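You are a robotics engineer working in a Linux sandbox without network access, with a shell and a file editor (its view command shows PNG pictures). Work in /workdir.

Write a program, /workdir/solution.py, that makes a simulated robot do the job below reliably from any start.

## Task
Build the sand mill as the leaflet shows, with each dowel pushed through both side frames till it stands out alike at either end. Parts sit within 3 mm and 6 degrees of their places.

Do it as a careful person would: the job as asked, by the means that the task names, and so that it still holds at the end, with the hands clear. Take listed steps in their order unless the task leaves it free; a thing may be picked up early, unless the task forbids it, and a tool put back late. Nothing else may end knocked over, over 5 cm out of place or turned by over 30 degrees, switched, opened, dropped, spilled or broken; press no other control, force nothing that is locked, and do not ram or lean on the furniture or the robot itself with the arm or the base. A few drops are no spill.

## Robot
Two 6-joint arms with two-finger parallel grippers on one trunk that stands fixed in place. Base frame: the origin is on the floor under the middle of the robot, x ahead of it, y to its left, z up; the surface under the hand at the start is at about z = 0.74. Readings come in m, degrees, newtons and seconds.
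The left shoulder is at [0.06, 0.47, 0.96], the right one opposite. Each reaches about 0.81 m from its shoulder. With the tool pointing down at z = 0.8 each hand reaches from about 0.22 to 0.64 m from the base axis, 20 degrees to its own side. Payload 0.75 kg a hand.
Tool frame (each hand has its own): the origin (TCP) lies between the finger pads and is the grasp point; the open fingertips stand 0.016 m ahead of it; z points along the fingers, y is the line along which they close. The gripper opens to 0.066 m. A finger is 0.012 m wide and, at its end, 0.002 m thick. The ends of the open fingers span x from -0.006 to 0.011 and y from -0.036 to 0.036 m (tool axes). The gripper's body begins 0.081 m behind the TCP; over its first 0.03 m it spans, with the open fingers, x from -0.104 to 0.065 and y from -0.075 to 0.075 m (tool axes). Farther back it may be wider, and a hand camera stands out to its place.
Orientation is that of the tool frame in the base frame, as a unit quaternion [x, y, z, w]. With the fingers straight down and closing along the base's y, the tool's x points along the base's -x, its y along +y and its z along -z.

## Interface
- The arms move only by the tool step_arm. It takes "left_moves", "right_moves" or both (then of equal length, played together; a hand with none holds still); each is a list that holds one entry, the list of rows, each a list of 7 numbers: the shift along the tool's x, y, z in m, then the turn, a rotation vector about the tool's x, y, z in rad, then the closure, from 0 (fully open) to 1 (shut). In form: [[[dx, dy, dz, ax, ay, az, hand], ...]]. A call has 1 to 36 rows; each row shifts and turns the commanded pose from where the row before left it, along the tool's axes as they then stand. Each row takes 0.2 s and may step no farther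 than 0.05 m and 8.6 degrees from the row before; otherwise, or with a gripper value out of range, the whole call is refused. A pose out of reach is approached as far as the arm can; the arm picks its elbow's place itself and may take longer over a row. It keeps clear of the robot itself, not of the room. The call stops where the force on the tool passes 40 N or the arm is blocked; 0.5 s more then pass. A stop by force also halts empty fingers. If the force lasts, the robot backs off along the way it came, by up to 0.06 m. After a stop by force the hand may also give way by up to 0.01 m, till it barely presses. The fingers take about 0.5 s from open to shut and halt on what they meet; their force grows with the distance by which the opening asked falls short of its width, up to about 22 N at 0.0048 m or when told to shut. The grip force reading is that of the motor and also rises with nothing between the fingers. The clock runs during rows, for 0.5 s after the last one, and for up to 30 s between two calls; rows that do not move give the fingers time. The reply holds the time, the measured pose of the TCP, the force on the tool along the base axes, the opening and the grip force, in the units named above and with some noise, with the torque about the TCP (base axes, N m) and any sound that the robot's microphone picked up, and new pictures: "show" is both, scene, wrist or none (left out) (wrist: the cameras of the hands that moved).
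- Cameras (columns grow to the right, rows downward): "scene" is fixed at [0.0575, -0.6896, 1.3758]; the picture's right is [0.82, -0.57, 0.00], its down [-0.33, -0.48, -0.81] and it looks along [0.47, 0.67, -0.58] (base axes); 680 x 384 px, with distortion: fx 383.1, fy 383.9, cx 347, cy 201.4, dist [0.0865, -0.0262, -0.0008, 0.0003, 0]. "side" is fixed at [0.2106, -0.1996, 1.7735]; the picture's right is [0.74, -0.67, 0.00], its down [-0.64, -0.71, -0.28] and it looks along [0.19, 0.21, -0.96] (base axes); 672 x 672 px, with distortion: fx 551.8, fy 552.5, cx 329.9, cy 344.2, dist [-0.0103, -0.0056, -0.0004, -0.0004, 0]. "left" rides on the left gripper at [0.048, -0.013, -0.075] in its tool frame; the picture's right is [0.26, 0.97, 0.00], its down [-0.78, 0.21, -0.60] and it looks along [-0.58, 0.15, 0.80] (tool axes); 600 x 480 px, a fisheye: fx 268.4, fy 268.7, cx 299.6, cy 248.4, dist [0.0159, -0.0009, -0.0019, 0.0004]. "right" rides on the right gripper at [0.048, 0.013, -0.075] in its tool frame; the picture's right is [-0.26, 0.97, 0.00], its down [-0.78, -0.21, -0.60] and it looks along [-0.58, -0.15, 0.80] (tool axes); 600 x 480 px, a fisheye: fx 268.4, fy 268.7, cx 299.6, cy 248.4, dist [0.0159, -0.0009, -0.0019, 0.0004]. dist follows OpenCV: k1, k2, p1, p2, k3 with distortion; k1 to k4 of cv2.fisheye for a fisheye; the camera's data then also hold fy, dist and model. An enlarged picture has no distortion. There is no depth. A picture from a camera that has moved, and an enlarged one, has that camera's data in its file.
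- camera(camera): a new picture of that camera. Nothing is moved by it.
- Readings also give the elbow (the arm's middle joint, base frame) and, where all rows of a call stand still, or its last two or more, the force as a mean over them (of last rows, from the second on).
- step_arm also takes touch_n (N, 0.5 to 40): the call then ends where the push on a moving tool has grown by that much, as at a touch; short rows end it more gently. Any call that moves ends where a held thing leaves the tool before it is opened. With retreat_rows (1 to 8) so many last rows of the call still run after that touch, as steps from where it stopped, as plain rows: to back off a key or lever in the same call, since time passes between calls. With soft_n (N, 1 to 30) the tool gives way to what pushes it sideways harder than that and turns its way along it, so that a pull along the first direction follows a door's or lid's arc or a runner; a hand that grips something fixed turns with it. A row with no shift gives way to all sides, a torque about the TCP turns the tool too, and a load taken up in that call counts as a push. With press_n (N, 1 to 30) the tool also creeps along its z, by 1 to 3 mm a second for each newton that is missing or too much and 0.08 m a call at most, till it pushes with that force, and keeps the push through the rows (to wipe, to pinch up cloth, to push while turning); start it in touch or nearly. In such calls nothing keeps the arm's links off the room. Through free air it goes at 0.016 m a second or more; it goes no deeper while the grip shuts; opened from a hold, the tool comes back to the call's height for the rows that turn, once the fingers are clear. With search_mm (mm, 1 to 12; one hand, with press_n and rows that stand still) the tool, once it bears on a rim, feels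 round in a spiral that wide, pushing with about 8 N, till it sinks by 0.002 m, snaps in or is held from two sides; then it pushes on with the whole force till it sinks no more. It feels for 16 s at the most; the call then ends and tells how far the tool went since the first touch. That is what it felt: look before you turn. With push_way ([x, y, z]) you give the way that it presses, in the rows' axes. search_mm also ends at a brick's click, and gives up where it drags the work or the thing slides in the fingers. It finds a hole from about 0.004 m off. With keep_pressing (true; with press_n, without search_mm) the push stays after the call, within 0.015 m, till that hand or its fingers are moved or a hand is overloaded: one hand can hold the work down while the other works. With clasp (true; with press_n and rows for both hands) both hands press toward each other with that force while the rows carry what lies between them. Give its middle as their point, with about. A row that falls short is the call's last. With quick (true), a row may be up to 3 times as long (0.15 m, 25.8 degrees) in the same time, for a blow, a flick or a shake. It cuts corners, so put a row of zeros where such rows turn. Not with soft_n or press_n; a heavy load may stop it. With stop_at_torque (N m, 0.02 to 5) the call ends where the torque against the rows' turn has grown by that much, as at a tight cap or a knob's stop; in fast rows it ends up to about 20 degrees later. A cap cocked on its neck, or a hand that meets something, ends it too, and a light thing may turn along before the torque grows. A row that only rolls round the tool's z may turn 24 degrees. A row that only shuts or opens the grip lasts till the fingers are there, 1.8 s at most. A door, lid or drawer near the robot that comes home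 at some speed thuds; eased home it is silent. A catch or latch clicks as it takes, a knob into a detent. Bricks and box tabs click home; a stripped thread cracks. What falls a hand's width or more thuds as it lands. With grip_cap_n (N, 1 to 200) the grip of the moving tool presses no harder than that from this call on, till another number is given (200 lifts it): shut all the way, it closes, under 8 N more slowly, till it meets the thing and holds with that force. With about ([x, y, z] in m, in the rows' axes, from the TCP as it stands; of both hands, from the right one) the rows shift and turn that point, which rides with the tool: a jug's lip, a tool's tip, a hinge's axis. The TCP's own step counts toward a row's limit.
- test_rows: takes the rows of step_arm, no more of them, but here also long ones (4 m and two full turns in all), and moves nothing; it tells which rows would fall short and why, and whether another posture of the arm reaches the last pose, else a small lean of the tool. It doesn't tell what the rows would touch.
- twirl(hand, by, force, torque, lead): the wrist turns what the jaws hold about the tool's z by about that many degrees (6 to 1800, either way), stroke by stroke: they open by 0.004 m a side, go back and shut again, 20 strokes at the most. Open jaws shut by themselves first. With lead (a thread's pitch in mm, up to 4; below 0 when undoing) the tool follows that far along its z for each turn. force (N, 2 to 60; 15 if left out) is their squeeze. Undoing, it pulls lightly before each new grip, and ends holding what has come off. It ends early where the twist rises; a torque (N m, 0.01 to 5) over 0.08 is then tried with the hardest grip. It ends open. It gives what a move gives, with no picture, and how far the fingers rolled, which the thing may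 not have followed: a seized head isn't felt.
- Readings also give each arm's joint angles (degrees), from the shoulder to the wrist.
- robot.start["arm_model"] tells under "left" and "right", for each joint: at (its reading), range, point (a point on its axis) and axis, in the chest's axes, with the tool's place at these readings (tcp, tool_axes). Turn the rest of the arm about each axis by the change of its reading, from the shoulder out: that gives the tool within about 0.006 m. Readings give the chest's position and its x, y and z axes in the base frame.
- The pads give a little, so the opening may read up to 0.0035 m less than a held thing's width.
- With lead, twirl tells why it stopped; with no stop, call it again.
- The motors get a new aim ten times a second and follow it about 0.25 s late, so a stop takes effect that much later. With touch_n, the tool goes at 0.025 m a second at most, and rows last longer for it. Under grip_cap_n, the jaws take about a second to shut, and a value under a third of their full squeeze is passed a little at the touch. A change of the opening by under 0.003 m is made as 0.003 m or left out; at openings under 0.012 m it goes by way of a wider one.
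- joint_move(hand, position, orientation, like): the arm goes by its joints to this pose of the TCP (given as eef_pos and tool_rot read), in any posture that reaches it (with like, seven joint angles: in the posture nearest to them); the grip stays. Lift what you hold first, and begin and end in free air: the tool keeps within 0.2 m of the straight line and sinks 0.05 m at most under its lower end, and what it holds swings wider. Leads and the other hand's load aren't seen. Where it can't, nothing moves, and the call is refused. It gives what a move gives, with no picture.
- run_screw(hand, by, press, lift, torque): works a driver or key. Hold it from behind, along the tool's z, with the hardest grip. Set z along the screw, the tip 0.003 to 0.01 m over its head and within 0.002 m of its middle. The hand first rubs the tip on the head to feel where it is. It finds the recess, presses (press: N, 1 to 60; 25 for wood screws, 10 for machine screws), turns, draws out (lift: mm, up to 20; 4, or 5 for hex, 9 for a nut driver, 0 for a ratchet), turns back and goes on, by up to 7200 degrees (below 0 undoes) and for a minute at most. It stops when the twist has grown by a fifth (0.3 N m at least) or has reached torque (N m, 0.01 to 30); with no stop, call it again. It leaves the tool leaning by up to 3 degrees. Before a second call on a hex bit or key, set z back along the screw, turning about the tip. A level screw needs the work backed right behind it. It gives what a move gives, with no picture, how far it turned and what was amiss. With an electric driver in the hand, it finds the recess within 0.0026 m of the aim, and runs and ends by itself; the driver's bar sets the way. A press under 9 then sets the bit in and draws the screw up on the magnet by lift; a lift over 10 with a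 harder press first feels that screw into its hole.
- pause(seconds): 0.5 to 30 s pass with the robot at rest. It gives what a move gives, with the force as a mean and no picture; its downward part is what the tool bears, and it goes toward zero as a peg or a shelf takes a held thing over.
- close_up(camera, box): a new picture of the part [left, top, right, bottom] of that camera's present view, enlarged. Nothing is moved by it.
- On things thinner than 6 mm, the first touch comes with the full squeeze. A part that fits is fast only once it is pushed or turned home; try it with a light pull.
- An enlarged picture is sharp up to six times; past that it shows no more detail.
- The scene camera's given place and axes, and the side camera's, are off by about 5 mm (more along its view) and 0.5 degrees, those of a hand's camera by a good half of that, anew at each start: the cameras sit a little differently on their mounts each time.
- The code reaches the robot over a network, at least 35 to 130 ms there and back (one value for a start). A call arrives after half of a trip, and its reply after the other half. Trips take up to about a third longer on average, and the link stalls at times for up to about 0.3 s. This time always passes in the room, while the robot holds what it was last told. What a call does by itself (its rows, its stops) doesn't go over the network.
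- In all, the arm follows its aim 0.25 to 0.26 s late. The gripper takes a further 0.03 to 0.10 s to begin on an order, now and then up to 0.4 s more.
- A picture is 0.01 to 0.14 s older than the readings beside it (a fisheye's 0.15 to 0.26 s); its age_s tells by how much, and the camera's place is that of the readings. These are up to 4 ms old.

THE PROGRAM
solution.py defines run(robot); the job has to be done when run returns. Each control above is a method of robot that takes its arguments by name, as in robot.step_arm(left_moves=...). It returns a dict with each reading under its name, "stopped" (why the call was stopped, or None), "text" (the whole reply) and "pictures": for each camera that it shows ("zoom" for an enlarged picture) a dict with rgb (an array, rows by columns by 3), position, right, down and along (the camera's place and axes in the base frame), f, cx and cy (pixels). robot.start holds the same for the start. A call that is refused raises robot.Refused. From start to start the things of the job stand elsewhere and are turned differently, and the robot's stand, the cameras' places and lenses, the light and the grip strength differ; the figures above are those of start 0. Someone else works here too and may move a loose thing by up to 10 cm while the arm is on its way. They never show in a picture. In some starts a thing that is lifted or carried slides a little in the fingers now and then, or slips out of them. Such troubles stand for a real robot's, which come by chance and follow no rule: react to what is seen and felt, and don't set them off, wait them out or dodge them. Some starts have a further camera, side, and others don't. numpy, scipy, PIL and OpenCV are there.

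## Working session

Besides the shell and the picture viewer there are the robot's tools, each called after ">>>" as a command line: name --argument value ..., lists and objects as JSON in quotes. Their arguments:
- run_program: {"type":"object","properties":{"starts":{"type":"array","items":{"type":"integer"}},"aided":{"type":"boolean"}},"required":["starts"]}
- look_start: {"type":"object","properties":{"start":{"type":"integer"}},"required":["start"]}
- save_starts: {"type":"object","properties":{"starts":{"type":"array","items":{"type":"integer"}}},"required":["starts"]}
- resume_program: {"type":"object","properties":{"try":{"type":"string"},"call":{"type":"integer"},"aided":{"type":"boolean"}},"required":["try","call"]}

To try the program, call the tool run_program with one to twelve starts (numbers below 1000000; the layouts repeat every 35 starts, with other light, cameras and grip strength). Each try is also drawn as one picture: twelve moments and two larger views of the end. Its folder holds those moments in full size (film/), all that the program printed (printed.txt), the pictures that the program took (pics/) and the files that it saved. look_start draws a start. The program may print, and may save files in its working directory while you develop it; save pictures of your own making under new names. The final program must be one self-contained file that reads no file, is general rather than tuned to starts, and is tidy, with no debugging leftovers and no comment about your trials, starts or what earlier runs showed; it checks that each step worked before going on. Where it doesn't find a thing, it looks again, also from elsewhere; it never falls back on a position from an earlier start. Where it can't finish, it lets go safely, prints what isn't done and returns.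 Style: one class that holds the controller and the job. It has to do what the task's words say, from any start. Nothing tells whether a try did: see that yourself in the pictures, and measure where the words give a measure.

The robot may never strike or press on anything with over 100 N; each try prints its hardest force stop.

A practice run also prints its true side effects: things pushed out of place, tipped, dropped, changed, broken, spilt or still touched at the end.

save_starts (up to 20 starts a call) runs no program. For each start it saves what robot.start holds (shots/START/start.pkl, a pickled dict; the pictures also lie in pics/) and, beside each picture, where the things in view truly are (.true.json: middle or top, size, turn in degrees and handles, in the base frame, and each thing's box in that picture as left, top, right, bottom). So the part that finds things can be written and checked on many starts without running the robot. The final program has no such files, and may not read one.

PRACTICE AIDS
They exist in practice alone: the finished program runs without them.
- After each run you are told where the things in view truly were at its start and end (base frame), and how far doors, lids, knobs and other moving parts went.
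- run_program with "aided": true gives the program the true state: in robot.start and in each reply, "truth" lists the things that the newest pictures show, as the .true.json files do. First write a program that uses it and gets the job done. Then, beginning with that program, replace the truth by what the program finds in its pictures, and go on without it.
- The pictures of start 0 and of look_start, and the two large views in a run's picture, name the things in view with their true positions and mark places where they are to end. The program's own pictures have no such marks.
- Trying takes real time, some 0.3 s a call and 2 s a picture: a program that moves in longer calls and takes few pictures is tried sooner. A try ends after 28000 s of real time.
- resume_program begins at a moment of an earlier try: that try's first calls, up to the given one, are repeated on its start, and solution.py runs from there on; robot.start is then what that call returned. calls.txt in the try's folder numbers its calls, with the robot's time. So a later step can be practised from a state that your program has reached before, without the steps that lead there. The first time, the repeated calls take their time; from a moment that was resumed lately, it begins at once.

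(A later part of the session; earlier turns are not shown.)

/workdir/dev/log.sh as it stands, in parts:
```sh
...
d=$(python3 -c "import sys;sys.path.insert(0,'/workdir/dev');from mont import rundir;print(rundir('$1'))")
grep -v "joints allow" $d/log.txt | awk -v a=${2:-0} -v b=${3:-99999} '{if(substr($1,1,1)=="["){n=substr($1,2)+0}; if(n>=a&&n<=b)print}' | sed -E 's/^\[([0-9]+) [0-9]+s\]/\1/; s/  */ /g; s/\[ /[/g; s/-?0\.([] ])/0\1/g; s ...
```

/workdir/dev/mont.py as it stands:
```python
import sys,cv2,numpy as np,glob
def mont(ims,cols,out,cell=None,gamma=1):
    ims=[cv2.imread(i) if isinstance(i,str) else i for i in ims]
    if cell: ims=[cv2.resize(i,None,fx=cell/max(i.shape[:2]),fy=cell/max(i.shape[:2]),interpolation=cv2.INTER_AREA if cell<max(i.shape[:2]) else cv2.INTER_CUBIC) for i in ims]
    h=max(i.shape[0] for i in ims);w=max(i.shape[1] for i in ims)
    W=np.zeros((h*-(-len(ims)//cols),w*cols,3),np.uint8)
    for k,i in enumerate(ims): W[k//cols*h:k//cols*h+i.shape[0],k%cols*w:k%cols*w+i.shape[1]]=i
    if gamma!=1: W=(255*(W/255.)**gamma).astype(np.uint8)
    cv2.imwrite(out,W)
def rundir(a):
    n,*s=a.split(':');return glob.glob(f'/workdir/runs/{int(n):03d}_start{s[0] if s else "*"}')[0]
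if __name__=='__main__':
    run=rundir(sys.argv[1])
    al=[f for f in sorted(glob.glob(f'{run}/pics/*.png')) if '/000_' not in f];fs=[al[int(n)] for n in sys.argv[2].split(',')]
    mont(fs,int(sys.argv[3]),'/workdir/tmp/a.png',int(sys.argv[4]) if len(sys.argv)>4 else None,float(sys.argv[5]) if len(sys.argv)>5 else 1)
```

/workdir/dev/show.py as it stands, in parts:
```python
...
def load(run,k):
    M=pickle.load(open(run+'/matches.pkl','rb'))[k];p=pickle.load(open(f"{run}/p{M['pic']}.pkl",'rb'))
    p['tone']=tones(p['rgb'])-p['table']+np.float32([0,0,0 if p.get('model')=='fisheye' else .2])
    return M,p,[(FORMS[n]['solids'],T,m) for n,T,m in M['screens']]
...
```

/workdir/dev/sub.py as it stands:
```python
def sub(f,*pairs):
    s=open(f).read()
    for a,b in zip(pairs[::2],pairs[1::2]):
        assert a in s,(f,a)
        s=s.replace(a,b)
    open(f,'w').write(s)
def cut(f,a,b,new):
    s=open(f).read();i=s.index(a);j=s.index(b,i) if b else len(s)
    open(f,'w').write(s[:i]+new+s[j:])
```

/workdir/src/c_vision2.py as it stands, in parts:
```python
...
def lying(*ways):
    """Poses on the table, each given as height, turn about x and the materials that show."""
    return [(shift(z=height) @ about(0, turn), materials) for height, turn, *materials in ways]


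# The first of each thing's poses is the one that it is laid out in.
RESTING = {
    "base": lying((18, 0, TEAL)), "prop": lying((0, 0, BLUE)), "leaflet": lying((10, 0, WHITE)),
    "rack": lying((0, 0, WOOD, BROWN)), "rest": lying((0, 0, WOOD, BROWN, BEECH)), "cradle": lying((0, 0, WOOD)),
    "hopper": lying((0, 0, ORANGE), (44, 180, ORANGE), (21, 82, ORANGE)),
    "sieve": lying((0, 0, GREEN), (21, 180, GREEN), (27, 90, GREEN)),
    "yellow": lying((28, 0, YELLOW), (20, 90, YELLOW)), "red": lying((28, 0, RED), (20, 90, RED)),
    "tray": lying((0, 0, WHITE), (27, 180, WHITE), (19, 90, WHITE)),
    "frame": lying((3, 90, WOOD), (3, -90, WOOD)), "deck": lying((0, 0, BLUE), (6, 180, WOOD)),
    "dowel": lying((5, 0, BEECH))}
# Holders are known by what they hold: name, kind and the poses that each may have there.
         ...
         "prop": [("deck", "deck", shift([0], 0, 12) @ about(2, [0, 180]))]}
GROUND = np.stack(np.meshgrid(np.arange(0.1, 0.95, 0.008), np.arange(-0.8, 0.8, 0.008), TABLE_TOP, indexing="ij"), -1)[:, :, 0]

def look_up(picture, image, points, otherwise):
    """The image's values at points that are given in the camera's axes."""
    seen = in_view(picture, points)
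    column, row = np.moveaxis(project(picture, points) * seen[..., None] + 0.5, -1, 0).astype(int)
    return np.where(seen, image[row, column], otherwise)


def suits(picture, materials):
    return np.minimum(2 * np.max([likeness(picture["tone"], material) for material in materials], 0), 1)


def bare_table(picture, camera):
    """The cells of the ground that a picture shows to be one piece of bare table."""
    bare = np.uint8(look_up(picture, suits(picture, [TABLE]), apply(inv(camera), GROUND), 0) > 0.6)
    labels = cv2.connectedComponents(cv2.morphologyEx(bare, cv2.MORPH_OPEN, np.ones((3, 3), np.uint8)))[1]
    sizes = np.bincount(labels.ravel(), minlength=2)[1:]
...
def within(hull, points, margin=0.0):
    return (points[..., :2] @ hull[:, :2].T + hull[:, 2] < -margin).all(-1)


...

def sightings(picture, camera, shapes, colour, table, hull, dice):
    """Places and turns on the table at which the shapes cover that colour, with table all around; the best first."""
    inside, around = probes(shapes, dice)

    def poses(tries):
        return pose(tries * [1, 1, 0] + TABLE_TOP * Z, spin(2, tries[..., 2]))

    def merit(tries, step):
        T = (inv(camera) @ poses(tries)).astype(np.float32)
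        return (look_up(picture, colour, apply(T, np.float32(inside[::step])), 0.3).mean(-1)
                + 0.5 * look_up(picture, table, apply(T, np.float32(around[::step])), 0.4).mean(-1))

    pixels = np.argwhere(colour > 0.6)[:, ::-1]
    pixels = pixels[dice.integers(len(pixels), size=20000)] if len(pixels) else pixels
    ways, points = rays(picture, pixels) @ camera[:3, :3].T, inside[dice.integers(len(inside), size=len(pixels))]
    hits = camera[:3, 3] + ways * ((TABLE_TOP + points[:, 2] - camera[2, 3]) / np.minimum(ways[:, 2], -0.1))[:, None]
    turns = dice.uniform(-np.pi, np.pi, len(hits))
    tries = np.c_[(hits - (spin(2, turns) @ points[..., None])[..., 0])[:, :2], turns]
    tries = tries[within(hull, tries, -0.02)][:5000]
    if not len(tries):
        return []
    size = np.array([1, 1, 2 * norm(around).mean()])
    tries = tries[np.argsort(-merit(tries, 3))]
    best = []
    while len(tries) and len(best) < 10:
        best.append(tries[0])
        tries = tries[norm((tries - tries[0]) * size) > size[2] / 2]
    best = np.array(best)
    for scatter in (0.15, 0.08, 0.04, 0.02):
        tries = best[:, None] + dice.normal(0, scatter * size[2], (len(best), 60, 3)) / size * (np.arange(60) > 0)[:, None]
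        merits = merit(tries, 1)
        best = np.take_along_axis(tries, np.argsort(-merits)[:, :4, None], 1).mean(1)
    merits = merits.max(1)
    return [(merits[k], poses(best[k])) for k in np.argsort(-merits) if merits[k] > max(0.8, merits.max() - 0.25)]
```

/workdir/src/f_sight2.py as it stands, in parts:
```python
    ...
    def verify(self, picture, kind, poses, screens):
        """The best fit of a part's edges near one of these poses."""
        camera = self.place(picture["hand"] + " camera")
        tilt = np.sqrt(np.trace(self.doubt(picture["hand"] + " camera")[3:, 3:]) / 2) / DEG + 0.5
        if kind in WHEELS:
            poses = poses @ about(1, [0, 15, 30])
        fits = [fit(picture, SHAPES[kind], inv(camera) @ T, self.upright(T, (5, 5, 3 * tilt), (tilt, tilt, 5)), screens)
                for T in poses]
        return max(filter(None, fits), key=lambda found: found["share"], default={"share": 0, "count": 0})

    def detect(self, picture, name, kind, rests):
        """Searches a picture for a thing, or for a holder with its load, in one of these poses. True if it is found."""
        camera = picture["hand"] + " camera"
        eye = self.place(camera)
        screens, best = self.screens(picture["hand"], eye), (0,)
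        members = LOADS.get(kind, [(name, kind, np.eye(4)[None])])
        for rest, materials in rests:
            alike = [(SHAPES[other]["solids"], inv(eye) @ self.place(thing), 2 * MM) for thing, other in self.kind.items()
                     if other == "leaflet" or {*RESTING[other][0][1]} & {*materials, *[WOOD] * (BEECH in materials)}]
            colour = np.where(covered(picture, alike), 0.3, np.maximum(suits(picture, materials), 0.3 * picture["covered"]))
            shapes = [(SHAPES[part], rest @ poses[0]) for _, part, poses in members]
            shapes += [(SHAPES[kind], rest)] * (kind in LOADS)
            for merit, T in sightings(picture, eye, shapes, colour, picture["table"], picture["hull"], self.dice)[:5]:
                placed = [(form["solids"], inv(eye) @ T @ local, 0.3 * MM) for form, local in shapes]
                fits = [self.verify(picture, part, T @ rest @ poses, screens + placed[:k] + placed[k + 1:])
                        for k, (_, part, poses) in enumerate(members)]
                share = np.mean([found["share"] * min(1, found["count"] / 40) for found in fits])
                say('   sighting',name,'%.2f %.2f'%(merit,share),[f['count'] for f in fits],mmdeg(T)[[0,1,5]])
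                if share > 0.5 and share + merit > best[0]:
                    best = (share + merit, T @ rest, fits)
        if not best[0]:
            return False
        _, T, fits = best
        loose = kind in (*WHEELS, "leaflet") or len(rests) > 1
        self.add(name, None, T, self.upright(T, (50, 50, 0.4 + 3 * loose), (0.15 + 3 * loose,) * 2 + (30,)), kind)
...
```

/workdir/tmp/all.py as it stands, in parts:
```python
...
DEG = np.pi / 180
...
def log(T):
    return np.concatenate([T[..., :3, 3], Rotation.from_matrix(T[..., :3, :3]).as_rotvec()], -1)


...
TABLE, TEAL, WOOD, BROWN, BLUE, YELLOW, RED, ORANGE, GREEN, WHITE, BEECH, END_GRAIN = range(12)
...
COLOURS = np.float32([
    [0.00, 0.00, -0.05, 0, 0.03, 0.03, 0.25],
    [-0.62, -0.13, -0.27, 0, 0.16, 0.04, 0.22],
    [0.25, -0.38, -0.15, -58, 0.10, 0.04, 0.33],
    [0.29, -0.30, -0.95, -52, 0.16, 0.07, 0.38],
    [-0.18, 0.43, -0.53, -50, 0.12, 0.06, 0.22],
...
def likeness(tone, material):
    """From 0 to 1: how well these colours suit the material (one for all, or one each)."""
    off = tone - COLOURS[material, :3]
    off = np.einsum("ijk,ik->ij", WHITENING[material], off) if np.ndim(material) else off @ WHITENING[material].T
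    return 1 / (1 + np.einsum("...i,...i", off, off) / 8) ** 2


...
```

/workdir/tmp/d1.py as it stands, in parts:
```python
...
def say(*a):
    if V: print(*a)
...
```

View /workdir/tmp/layouts.png

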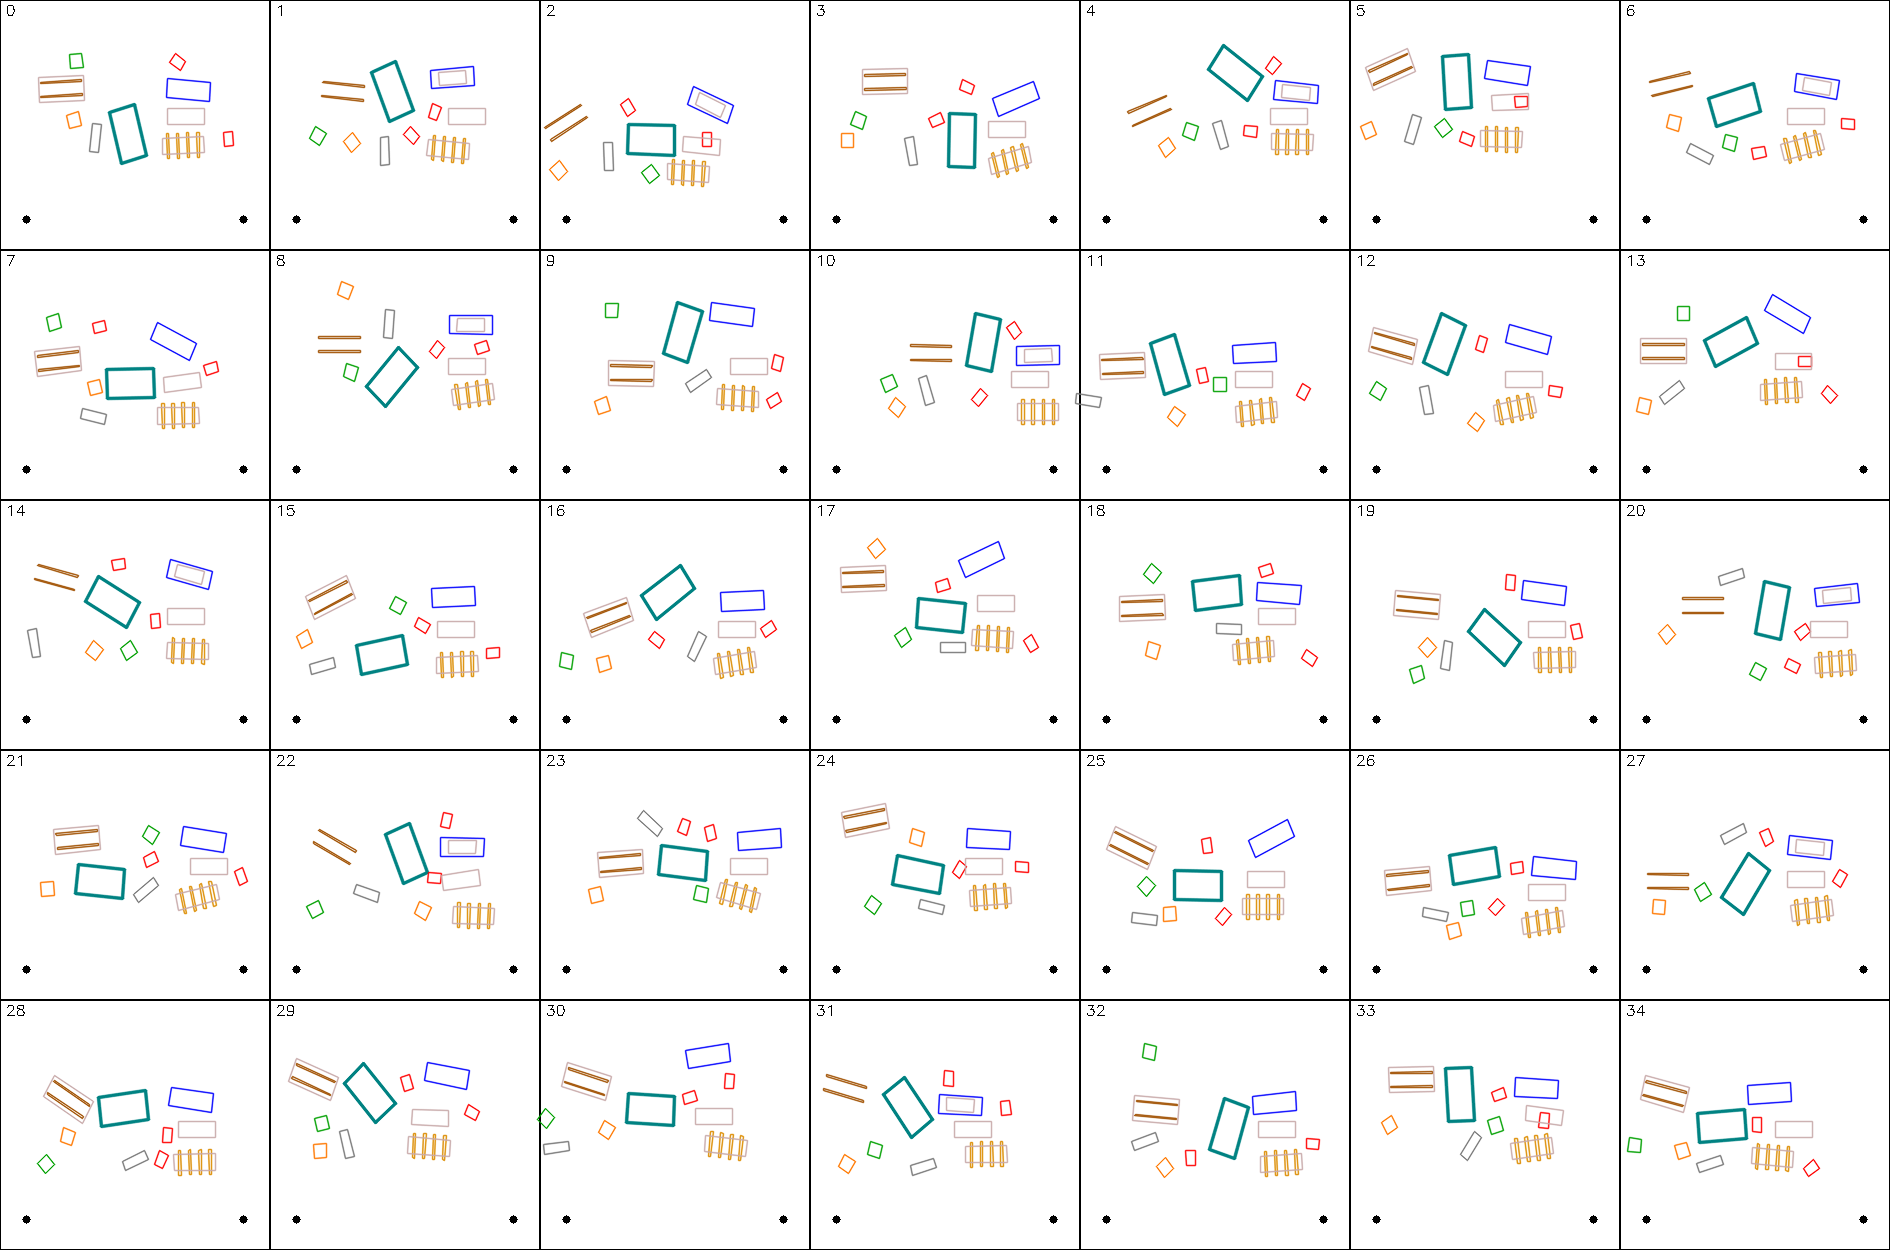

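```bash
cd /workdir && cat > tmp/d2.py <<'E'
import sys
exec(open('/workdir/dev/lib.py').read())
ims=[]
for s,k in [tuple(map(int,a.split(':'))) for a in sys.argv[1:]]:
    L=pickle.load(open(f'/workdir/runs/015_start{s}/log.pkl','rb'));ims.append(L['pics'][k]['rgb'][:,:,::-1])
while len(ims)%3: ims.append(ims[0]*0)
cv2.imwrite('/workdir/tmp/a.png',np.vstack([np.hstack(ims[i:i+3]) for i in range(0,len(ims),3)]))
E
python3 tmp/d2.py 0:0 1:0 3:0 3:7 7:7 9:5; python3 tmp/d1.py 0 v | grep -A3 -E "PIC|yellow" | grep -E "PIC|yellow" | head -20; python3 tmp/d1.py 3 v | grep -E "PIC|yellow|rest"; cat dev/truth.py
```

```text
PIC 0
   sighting yellow 1.36 0.50 [88] [547.2 252.4 -99.5]
   sighting yellow 1.36 0.37 [75] [545.9 240.7 -53.4]
   sighting yellow 1.36 0.51 [80] [541.8 247.4 -84.9]
   sighting yellow 1.36 0.48 [92] [545.9 250.2  79.7]
   sighting yellow 1.36 0.50 [51] [546.8 246.2  -5.7]
PIC 4
PIC 3
PIC 7
0 18 7s [] base@0 9mm 1d deck@0 13mm 1d rack@0 10mm 0d frame 1@0 11mm 1d frame 2@0 9mm 0d hopper@0 10mm 0d sieve@0 13mm 0d yellow@0 444mm 39d tray@0 9mm 1d cradle@0 10mm 0d leaflet@4 [824. 146. 750.   2.   0. -96.] red@4 13mm 4d rest@7 9mm 1d dowel 1@7 9mm 1d dowel 2@7 9mm 1d dowel 3@7 9mm 1d dowel 4@7 8mm 1d edge 0.252
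PIC 0
   sighting rest 1.23 0.00 [0, 0, 0, 0] [ 721.5 -126.6  136.1]
   sighting rest 1.22 0.00 [0, 0, 0, 0] [ 720.2 -121.7  -45.9]
   sighting rest 1.21 0.00 [0, 0, 0, 0] [ 796.4 -350.2   83. ]
   sighting rest 1.20 0.08 [19, 18, 0, 0] [ 410.2 -248.4  -89.2]
   sighting rest 1.20 0.00 [0, 0, 0, 0] [ 760.2 -299.5  108.8]
   sighting yellow 1.38 0.52 [44] [562.6 194.3   1.3]
   sighting yellow 1.38 0.46 [72] [555.5 201.  -79.2]
   sighting yellow 1.38 0.56 [82] [558.6 191.7 -18.3]
   sighting yellow 1.38 0.60 [63] [558.4 195.7 175.8]
   sighting yellow 1.37 0.68 [75] [558.9 193.3  33.1]
PIC 4
   sighting rest 1.50 0.37 [19, 19, 19, 19] [ 293.6 -283.3  -73.7]
   sighting rest 1.50 0.37 [19, 19, 19, 19] [ 292.1 -281.8  106.3]
   sighting rest 1.49 0.38 [19, 17, 19, 19] [ 290.3 -282.1  -70.4]
   sighting rest 1.26 0.00 [0, 0, 0, 0] [ 689.6 -692.5   71.8]
   sighting rest 1.25 0.00 [0, 0, 0, 0] [ 695.1 -683.9 -151.2]
PIC 3
   sighting rest 1.29 0.00 [0, 0, 0, 0] [ 822.6 -552.7  128.5]
   sighting rest 1.29 0.00 [0, 0, 0, 0] [ 814.8 -541.2  -50.3]
   sighting rest 1.28 0.00 [0, 0, 0, 0] [ 852.2 -593.6  -56.3]
   sighting rest 1.27 0.00 [0, 0, 0, 0] [ 859.  -596.3  136. ]
   sighting rest 1.26 0.00 [0, 0, 0, 0] [ 804.9 -528.2  142.5]
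PIC 7
   sighting rest 1.22 0.00 [0, 0, 0, 0] [ 725.2 -696.3  -80.3]
   sighting rest 1.21 0.00 [0, 0, 0, 0] [ 739.3 -707.5  -60.2]
   sighting rest 1.20 0.00 [0, 0, 0, 0] [ 724.5 -694.2   95.3]
   sighting rest 1.19 0.00 [0, 0, 0, 0] [ 740.5 -649.8 -119. ]
   sighting rest 1.17 0.02 [0, 0, 19, 20] [ 978.1 -621.8   66.5]
PIC 1
   sighting rest 1.12 0.03 [16, 0, 0, 0] [967.5 471.5 -91. ]
   sighting rest 1.11 0.00 [0, 0, 0, 0] [964.4 510.   85.5]
   sighting rest 1.11 0.00 [0, 0, 0, 0] [963.1 501.3 -91. ]
   sighting rest 1.09 0.07 [16, 19, 21, 19] [563.8 684.9 174.8]
   sighting rest 1.08 0.06 [19, 18, 18, 0] [568.3 684.9  -1.2]
PIC 5
   sighting rest 1.17 0.05 [18, 19, 19, 19] [ 984.5 -292.1   84.5]
   sighting rest 1.16 0.02 [0, 0, 0, 16] [ 982.9 -299.4  100.6]
   sighting rest 1.13 0.03 [0, 18, 19, 19] [ 991.5 -285.1 -125.6]
   sighting rest 1.11 0.04 [18, 0, 16, 0] [ 615.6 -663.9    0.3]
   sighting rest 1.11 0.00 [0, 0, 0, 0] [965.5 629.   88.2]
PIC 2
   sighting rest 1.17 0.00 [0, 0, 0, 0] [576.5 698.4  -3. ]
   sighting rest 1.16 0.00 [0, 0, 0, 0] [ 567.7  698.7 -176.7]
   sighting rest 1.13 0.08 [16, 18, 19, 0] [ 558.5  691.9 -162.3]
   sighting rest 1.10 0.00 [0, 0, 0, 0] [635.5 698.2  -4.1]
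   sighting rest 1.08 0.00 [0, 0, 0, 0] [ 847.1  702.5 -175.6]
PIC 6
   sighting rest 1.16 0.05 [16, 16, 0, 0] [ 586.9 -668.7    6.3]
   sighting rest 1.15 0.06 [18, 17, 19, 0] [ 583.9 -668.6  169.8]
   sighting rest 1.13 0.04 [19, 19, 19, 19] [ 979.1 -443.5 -106.4]
   sighting rest 1.13 0.03 [19, 19, 19, 21] [ 985.5 -353.8   97.8]
   sighting rest 1.13 0.03 [0, 0, 0, 16] [ 602.1 -668.6 -179.7]
3 13 9s ['rest'] deck@0 14mm 1d leaflet@0 [ 828. -120.  748.    9.    9.   58.] rack@0 17mm 1d frame 1@0 16mm 1d frame 2@0 15mm 1d hopper@0 15mm 0d sieve@0 19mm 0d yellow@0 213mm 87d red@0 14mm 2d tray@0 11mm 0d cradle@0 13mm 1d base@4 12mm 1d edge 0.212
TRUE_KINDS={'mill base':('base',9),'catch tray':('tray',-13.5),'side frame':('frame',-78),'paddle wheel':('red',0),'dowel':('dowel',0),'top deck':('deck',-3),
 'sand hopper':('hopper',-22),'sand sieve':('sieve',-10.5),'frame rack':('rack',-9),'wheel cradle':('cradle',-5),'dowel rest':('rest',-8),'deck rest':('prop',-6)}
def true_parts(things):
    out=[];seen=set()
    for t in things:
        key=(t['name'],tuple(t['centre']))
        if key in seen or t['name'] not in TRUE_KINDS: continue
        seen.add(key);kind,dz=TRUE_KINDS[t['name']]
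        if kind not in SHAPES: continue
        T=pose(t['centre'])@about(2,t['yaw'])@shift(z=dz)
        if kind in('tray','hopper','sieve','rack','cradle','rest','prop') and abs(T[2,3]-.74)<.002: T[2,3]=.74
        out.append((kind,T))
    return out
```

View /workdir/tmp/a.png

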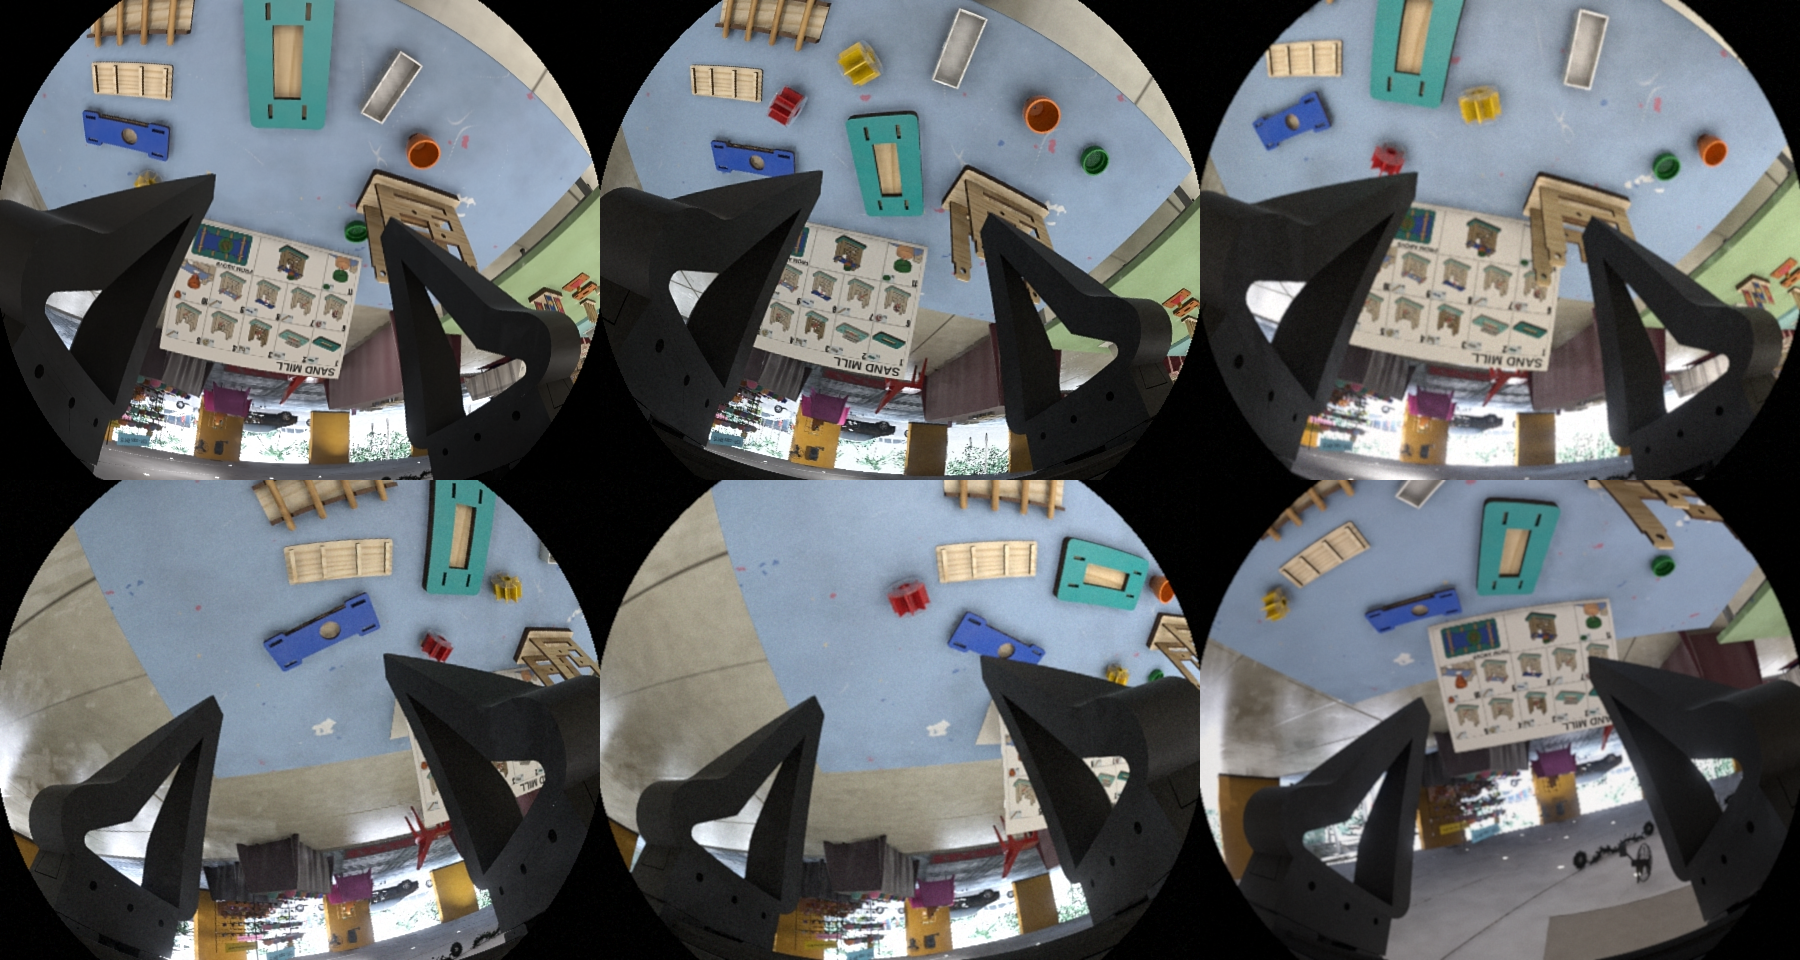

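```bash
cd /workdir && cat > tmp/e.py <<'E'
exec(open('dev/sub.py').read())
sub('src/c_vision2.py','''def suits(picture, materials):
    return np.minimum(2 * np.max([likeness(picture["tone"], material) for material in materials], 0), 1)
''','''def suits(picture, materials):
    """An image of how well each pixel suits these materials, and no other better."""
    if "alike" not in picture:
        picture["alike"] = np.array([likeness(picture["tone"], material) for material in range(len(COLOURS))])
        picture["odds"] = picture["alike"] / COLOURS[:, 4:].prod(1)[:, None, None] ** 0.7
    lead = picture["odds"][materials].max(0) / picture["odds"].max(0)
    return np.minimum(2 * picture["alike"][materials].max(0), 1) * lead
''',
'''"rack": lying((0, 0, WOOD, BROWN)), "rest": lying((0, 0, WOOD, BROWN, BEECH)), "cradle": lying((0, 0, WOOD)),''',
'''"rack": lying((0, 0, *WOODS)), "rest": lying((0, 0, *WOODS)), "cradle": lying((0, 0, *WOODS)),''',
'''"frame": lying((3, 90, WOOD), (3, -90, WOOD)), "deck": lying((0, 0, BLUE), (6, 180, WOOD)),
    "dowel": lying((5, 0, BEECH))}''','''"frame": lying((3, 90, *WOODS), (3, -90, *WOODS)), "deck": lying((0, 0, BLUE), (6, 180, *WOODS)),
    "dowel": lying((5, 0, *WOODS))}''',
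'''# The first of each thing's poses''','''WOODS = (WOOD, BROWN, BEECH, END_GRAIN)
# The first of each thing's poses''',
'np.arange(0.1, 0.95, 0.008), np.arange(-0.8, 0.8, 0.008)','np.arange(0.1, 0.85, 0.008), np.arange(-0.8, 0.8, 0.008)',
'def sightings(picture, camera, shapes, colour, table, hull, dice):','def sightings(picture, camera, shapes, colour, turn, dice):',
'look_up(picture, table, apply','look_up(picture, picture["table"], apply',
'turns = dice.uniform(-np.pi, np.pi, len(hits))','turns = dice.uniform(-turn, turn, len(hits)) * DEG',
'tries[within(hull, tries, -0.02)][:5000]','tries[within(picture["hull"], tries)][:5000]',
'''    return [(merits[k], poses(best[k])) for k in np.argsort(-merits) if merits[k] > max(0.8, merits.max() - 0.25)]''',
'''    return [(merits[k], poses(best[k])) for k in np.argsort(-merits)
            if merits[k] > max(0.8, merits.max() - 0.25) and abs(best[k, 2]) < 1.3 * turn * DEG]''')
sub('src/f_sight2.py','''{*RESTING[other][0][1]} & {*materials, *[WOOD] * (BEECH in materials)}]''','''RESTING[other][0][1] == materials]''',
'''sightings(picture, eye, shapes, colour, picture["table"], picture["hull"], self.dice)[:5]''','''sightings(picture, eye, shapes, colour, 30 if kind == "leaflet" else 180, self.dice)[:5]''',
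'''np.mean([found["share"] * min(1, found["count"] / 40) for found in fits])''','''np.mean([found["share"] for found in fits]) * min(1, sum(found["count"] for found in fits) / 40)''',
'''        return max(filter(None, fits)''','''        say('      ',kind,[f and (round(f['share'],2),f['count'],round(f['weakest'],2)) for f in fits])
        return max(filter(None, fits)''')
E
python3 tmp/e.py; python3 tmp/d1.py 0 1 3 4 5 6 7 8 9 10 11;  python3 tmp/d1.py 1 8 v | sed 's/np.float64//g' | grep -E "PIC|frame \[|deck \[|ting (rack|prop|leaf)" | head -70
```

```text
0 18 6s [] deck@0 15mm 2d leaflet@0 [729.  70. 765.   0.   6.  -4.] rack@0 16mm 4d frame 1@0 9mm 178d frame 2@0 14mm 3d hopper@0 9mm 0d sieve@0 16mm 0d cradle@0 12mm 2d rest@4 10mm 2d dowel 1@4 8mm 2d dowel 2@4 9mm 2d dowel 3@4 11mm 2d dowel 4@4 12mm 2d yellow@4 16mm 1d red@4 17mm 2d edge 0.236
1 18 6s [] base@0 13mm 1d prop@0 15mm 2d deck@0 15mm 2d leaflet@0 [738. -21. 753.  -1.   2.   3.] frame 1@0 17mm 2d frame 2@0 16mm 2d hopper@0 13mm 0d sieve@0 17mm 0d yellow@0 11mm 3d red@0 10mm 3d tray@0 8mm 2d cradle@0 9mm 1d dowel 4@4 7mm 2d edge 0.244
3 17 7s [] base@0 10mm 0d deck@0 9mm 0d leaflet@0 [656. 120. 753.   0.   2.   3.] rest@0 593mm 26d dowel 2@0 567mm 27d dowel 3@0 531mm 26d dowel 4@0 490mm 27d hopper@0 9mm 0d sieve@0 11mm 0d yellow@0 11mm 2d red@0 10mm 1d tray@0 9mm 1d cradle@0 10mm 0d rack@1 118mm 48d frame 1@1 98mm 136d frame 2@1 126mm 39d edge 0.228
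4 18 5s [] base@0 15mm 2d prop@0 20mm 3d deck@0 20mm 3d leaflet@0 [819. -78. 749.   1.   5.   2.] frame 1@0 10mm 3d frame 2@0 12mm 3d yellow@0 11mm 5d cradle@0 18mm 3d rest@4 18mm 2d dowel 1@4 15mm 3d dowel 2@4 16mm 2d dowel 3@4 18mm 2d dowel 4@4 21mm 2d red@4 19mm 3d edge 0.236
5 18 7s [] leaflet@0 [765. 154. 756.   0.   2.   3.] yellow@0 6mm 3d rack@1 3mm 1d frame 1@1 3mm 1d frame 2@1 4mm 1d edge 0.300
6 18 5s [] base@0 41mm 5d prop@0 68mm 6d deck@0 68mm 6d leaflet@0 [709. -50. 747.   3.   7.  -1.] hopper@0 26mm 0d sieve@0 27mm 0d yellow@0 34mm 4d tray@0 13mm 6d cradle@0 58mm 5d frame 1@4 142mm 59d frame 2@4 105mm 55d rest@4 52mm 5d dowel 1@4 58mm 5d dowel 2@4 55mm 5d dowel 3@4 50mm 5d dowel 4@4 47mm 5d red@4 72mm 8d None
7 17 6s [] leaflet@0 [682.  91. 749.   1.   1.  -4.] edge 0.212
8 18 5s [] base@0 10mm 0d prop@0 12mm 0d deck@0 12mm 0d leaflet@0 [761. -20. 749.   3.   1.   5.] frame 1@0 10mm 1d frame 2@0 11mm 1d hopper@0 20mm 0d sieve@0 15mm 0d yellow@0 24mm 11d red@0 11mm 1d tray@0 10mm 0d cradle@0 11mm 0d rest@4 11mm 0d dowel 1@4 10mm 0d dowel 2@4 11mm 0d dowel 3@4 10mm 0d dowel 4@4 10mm 0d edge 0.268
9 18 5s [] leaflet@0 [768. 123. 748.  -2.   1.  -9.] hopper@0 7mm 0d sieve@0 9mm 0d rest@4 7mm 0d dowel 1@4 8mm 0d dowel 2@4 8mm 0d dowel 3@4 8mm 0d yellow@4 13mm 4d red@4 12mm 2d edge 0.252
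10 17 7s [] leaflet@0 [683.  21. 749.   1.   1.   2.] red@0 3mm 9d edge 0.212
11 18 5s [] base@0 16mm 5d deck@0 20mm 4d leaflet@0 [626. 114. 750.  -5.   0.   4.] rack@0 33mm 6d frame 1@0 35mm 5d frame 2@0 24mm 5d hopper@0 13mm 0d yellow@0 5mm 5d tray@0 42mm 4d cradle@0 17mm 5d rest@4 21mm 5d dowel 1@4 17mm 5d dowel 2@4 19mm 5d dowel 3@4 22mm 5d dowel 4@4 25mm 5d red@4 35mm 7d edge 0.220
PIC 0
       deck [((0.79), 144, (0.74)), ((0.97), 141, (0.95))]
   sighting prop 1.25 0.97 [141] [ 600.2 -220.9   95.4]
       deck [((0.97), 141, (0.95)), ((0.79), 144, (0.74))]
   sighting prop 1.23 0.97 [141] [ 600.  -219.8  -83.8]
       deck [((0.43), 132, (0.2)), ((0.94), 137, (0.88))]
   sighting prop 1.18 0.94 [137] [ 597.  -178.6  104.3]
       deck [((0.45), 134, (0.2)), ((0.96), 138, (0.93))]
   sighting prop 1.17 0.96 [138] [ 602.6 -185.6   87.5]
       deck [((0.79), 145, (0.74)), ((0.97), 141, (0.95))]
   sighting prop 1.17 0.97 [141] [ 599.7 -229.2  103.9]
   sighting leaflet 1.09 0.62 [95] [739.4  25.9   4.4]
   sighting leaflet 1.06 0.64 [94] [740.2  13.6  17. ]
   sighting leaflet 1.03 0.58 [99] [734.5  60.1  -5.3]
   sighting leaflet 0.98 0.75 [82] [701.6  21.4 -14.1]
   sighting leaflet 0.98 0.43 [109] [690.3 142.5 -10. ]
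       frame [((0.78), 89, (0.74)), ((0.89), 105, (0.8))]
       frame [((0.79), 222, (0.65)), ((0.89), 227, (0.79))]
   sighting rack 1.26 0.89 [105, 227] [557.4 259.9  84.7]
       frame [((0.89), 227, (0.8)), ((0.75), 242, (0.63))]
       frame [((0.69), 85, (0.56)), ((0.67), 70, (0.37))]
   sighting rack 1.24 0.79 [227, 85] [555.  254.6 -95.9]
       frame [((0.45), 250, (0.18)), ((0.44), 185, (0.19))]
       frame [((0.34), 61, (0.28)), ((0.31), 61, (0.27))]
   sighting rack 1.24 0.40 [250, 61] [590.2 221.   21.3]
       frame [((0.76), 247, (0.67)), ((0.66), 242, (0.58))]
       frame [((0.78), 79, (0.66)), ((0.86), 85, (0.81))]
   sighting rack 1.24 0.81 [247, 85] [552.7 254.5 -87.6]
       frame [((0.3), 68, (0.27)), ((0.29), 70, (0.3))]
       frame [((0.47), 249, (0.2)), ((0.71), 133, (0.1))]
   sighting rack 1.23 0.51 [68, 133] [ 585.4  226.3 -152.3]
PIC 4
PIC 0
       deck [((0.9), 60, (0.88)), ((0.9), 60, (0.88))]
   sighting prop 1.24 0.90 [60] [ 628.1 -268.6   88.3]
       deck [((0.45), 49, (0.35)), ((0.89), 58, (0.87))]
   sighting prop 1.24 0.89 [58] [ 628.7 -264.7   91.2]
       deck [((0.95), 59, (0.9)), ((0.95), 59, (0.9))]
   sighting prop 1.22 0.95 [59] [ 626.6 -282.8  -86.1]
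       deck [((0.37), 50, (0.34)), ((0.37), 50, (0.34))]
   sighting prop 1.16 0.37 [50] [ 628.8 -255.1  -93.7]
       deck [((0.93), 59, (0.92)), ((0.93), 59, (0.91))]
   sighting prop 1.15 0.93 [59] [ 630.1 -281.4  -75.3]
   sighting leaflet 1.06 0.40 [86] [714.3 -73.5  37.1]
   sighting leaflet 1.02 0.43 [91] [711.6 -30.1  23.9]
   sighting leaflet 1.02 0.47 [94] [854.4  74.7 -17.5]
   sighting leaflet 1.02 0.53 [106] [722.1  95.3  -0.7]
   sighting leaflet 1.01 0.53 [83] [783.1 -17.   13.9]
       frame [((0.93), 324, (0.89)), ((0.74), 320, (0.56))]
       frame [((0.88), 72, (0.83)), ((0.77), 78, (0.61))]
   sighting rack 1.33 0.90 [324, 72] [539.3 279.2 -84.2]
       frame [((0.93), 66, (0.86)), ((0.89), 66, (0.85))]
       frame [((0.69), 304, (0.64)), ((0.93), 316, (0.92))]
   sighting rack 1.30 0.93 [66, 316] [542.9 285.9  91.8]
       frame [None, None]
       frame [None, None]
   sighting rack 1.25 0.00 [0, 0] [ 837.9 -515.1  -58.9]
       frame [((0.24), 63, (0.25)), ((0.26), 67, (0.25))]
       frame [((0.54), 239, (0.19)), ((0.59), 250, (0.18))]
   sighting rack 1.24 0.42 [67, 250] [ 575.6  244.1 -154.2]
       frame [None, None]
       frame [None, None]
   sighting rack 1.23 0.00 [0, 0] [ 835.2 -518.4  118.6]
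PIC 4
```

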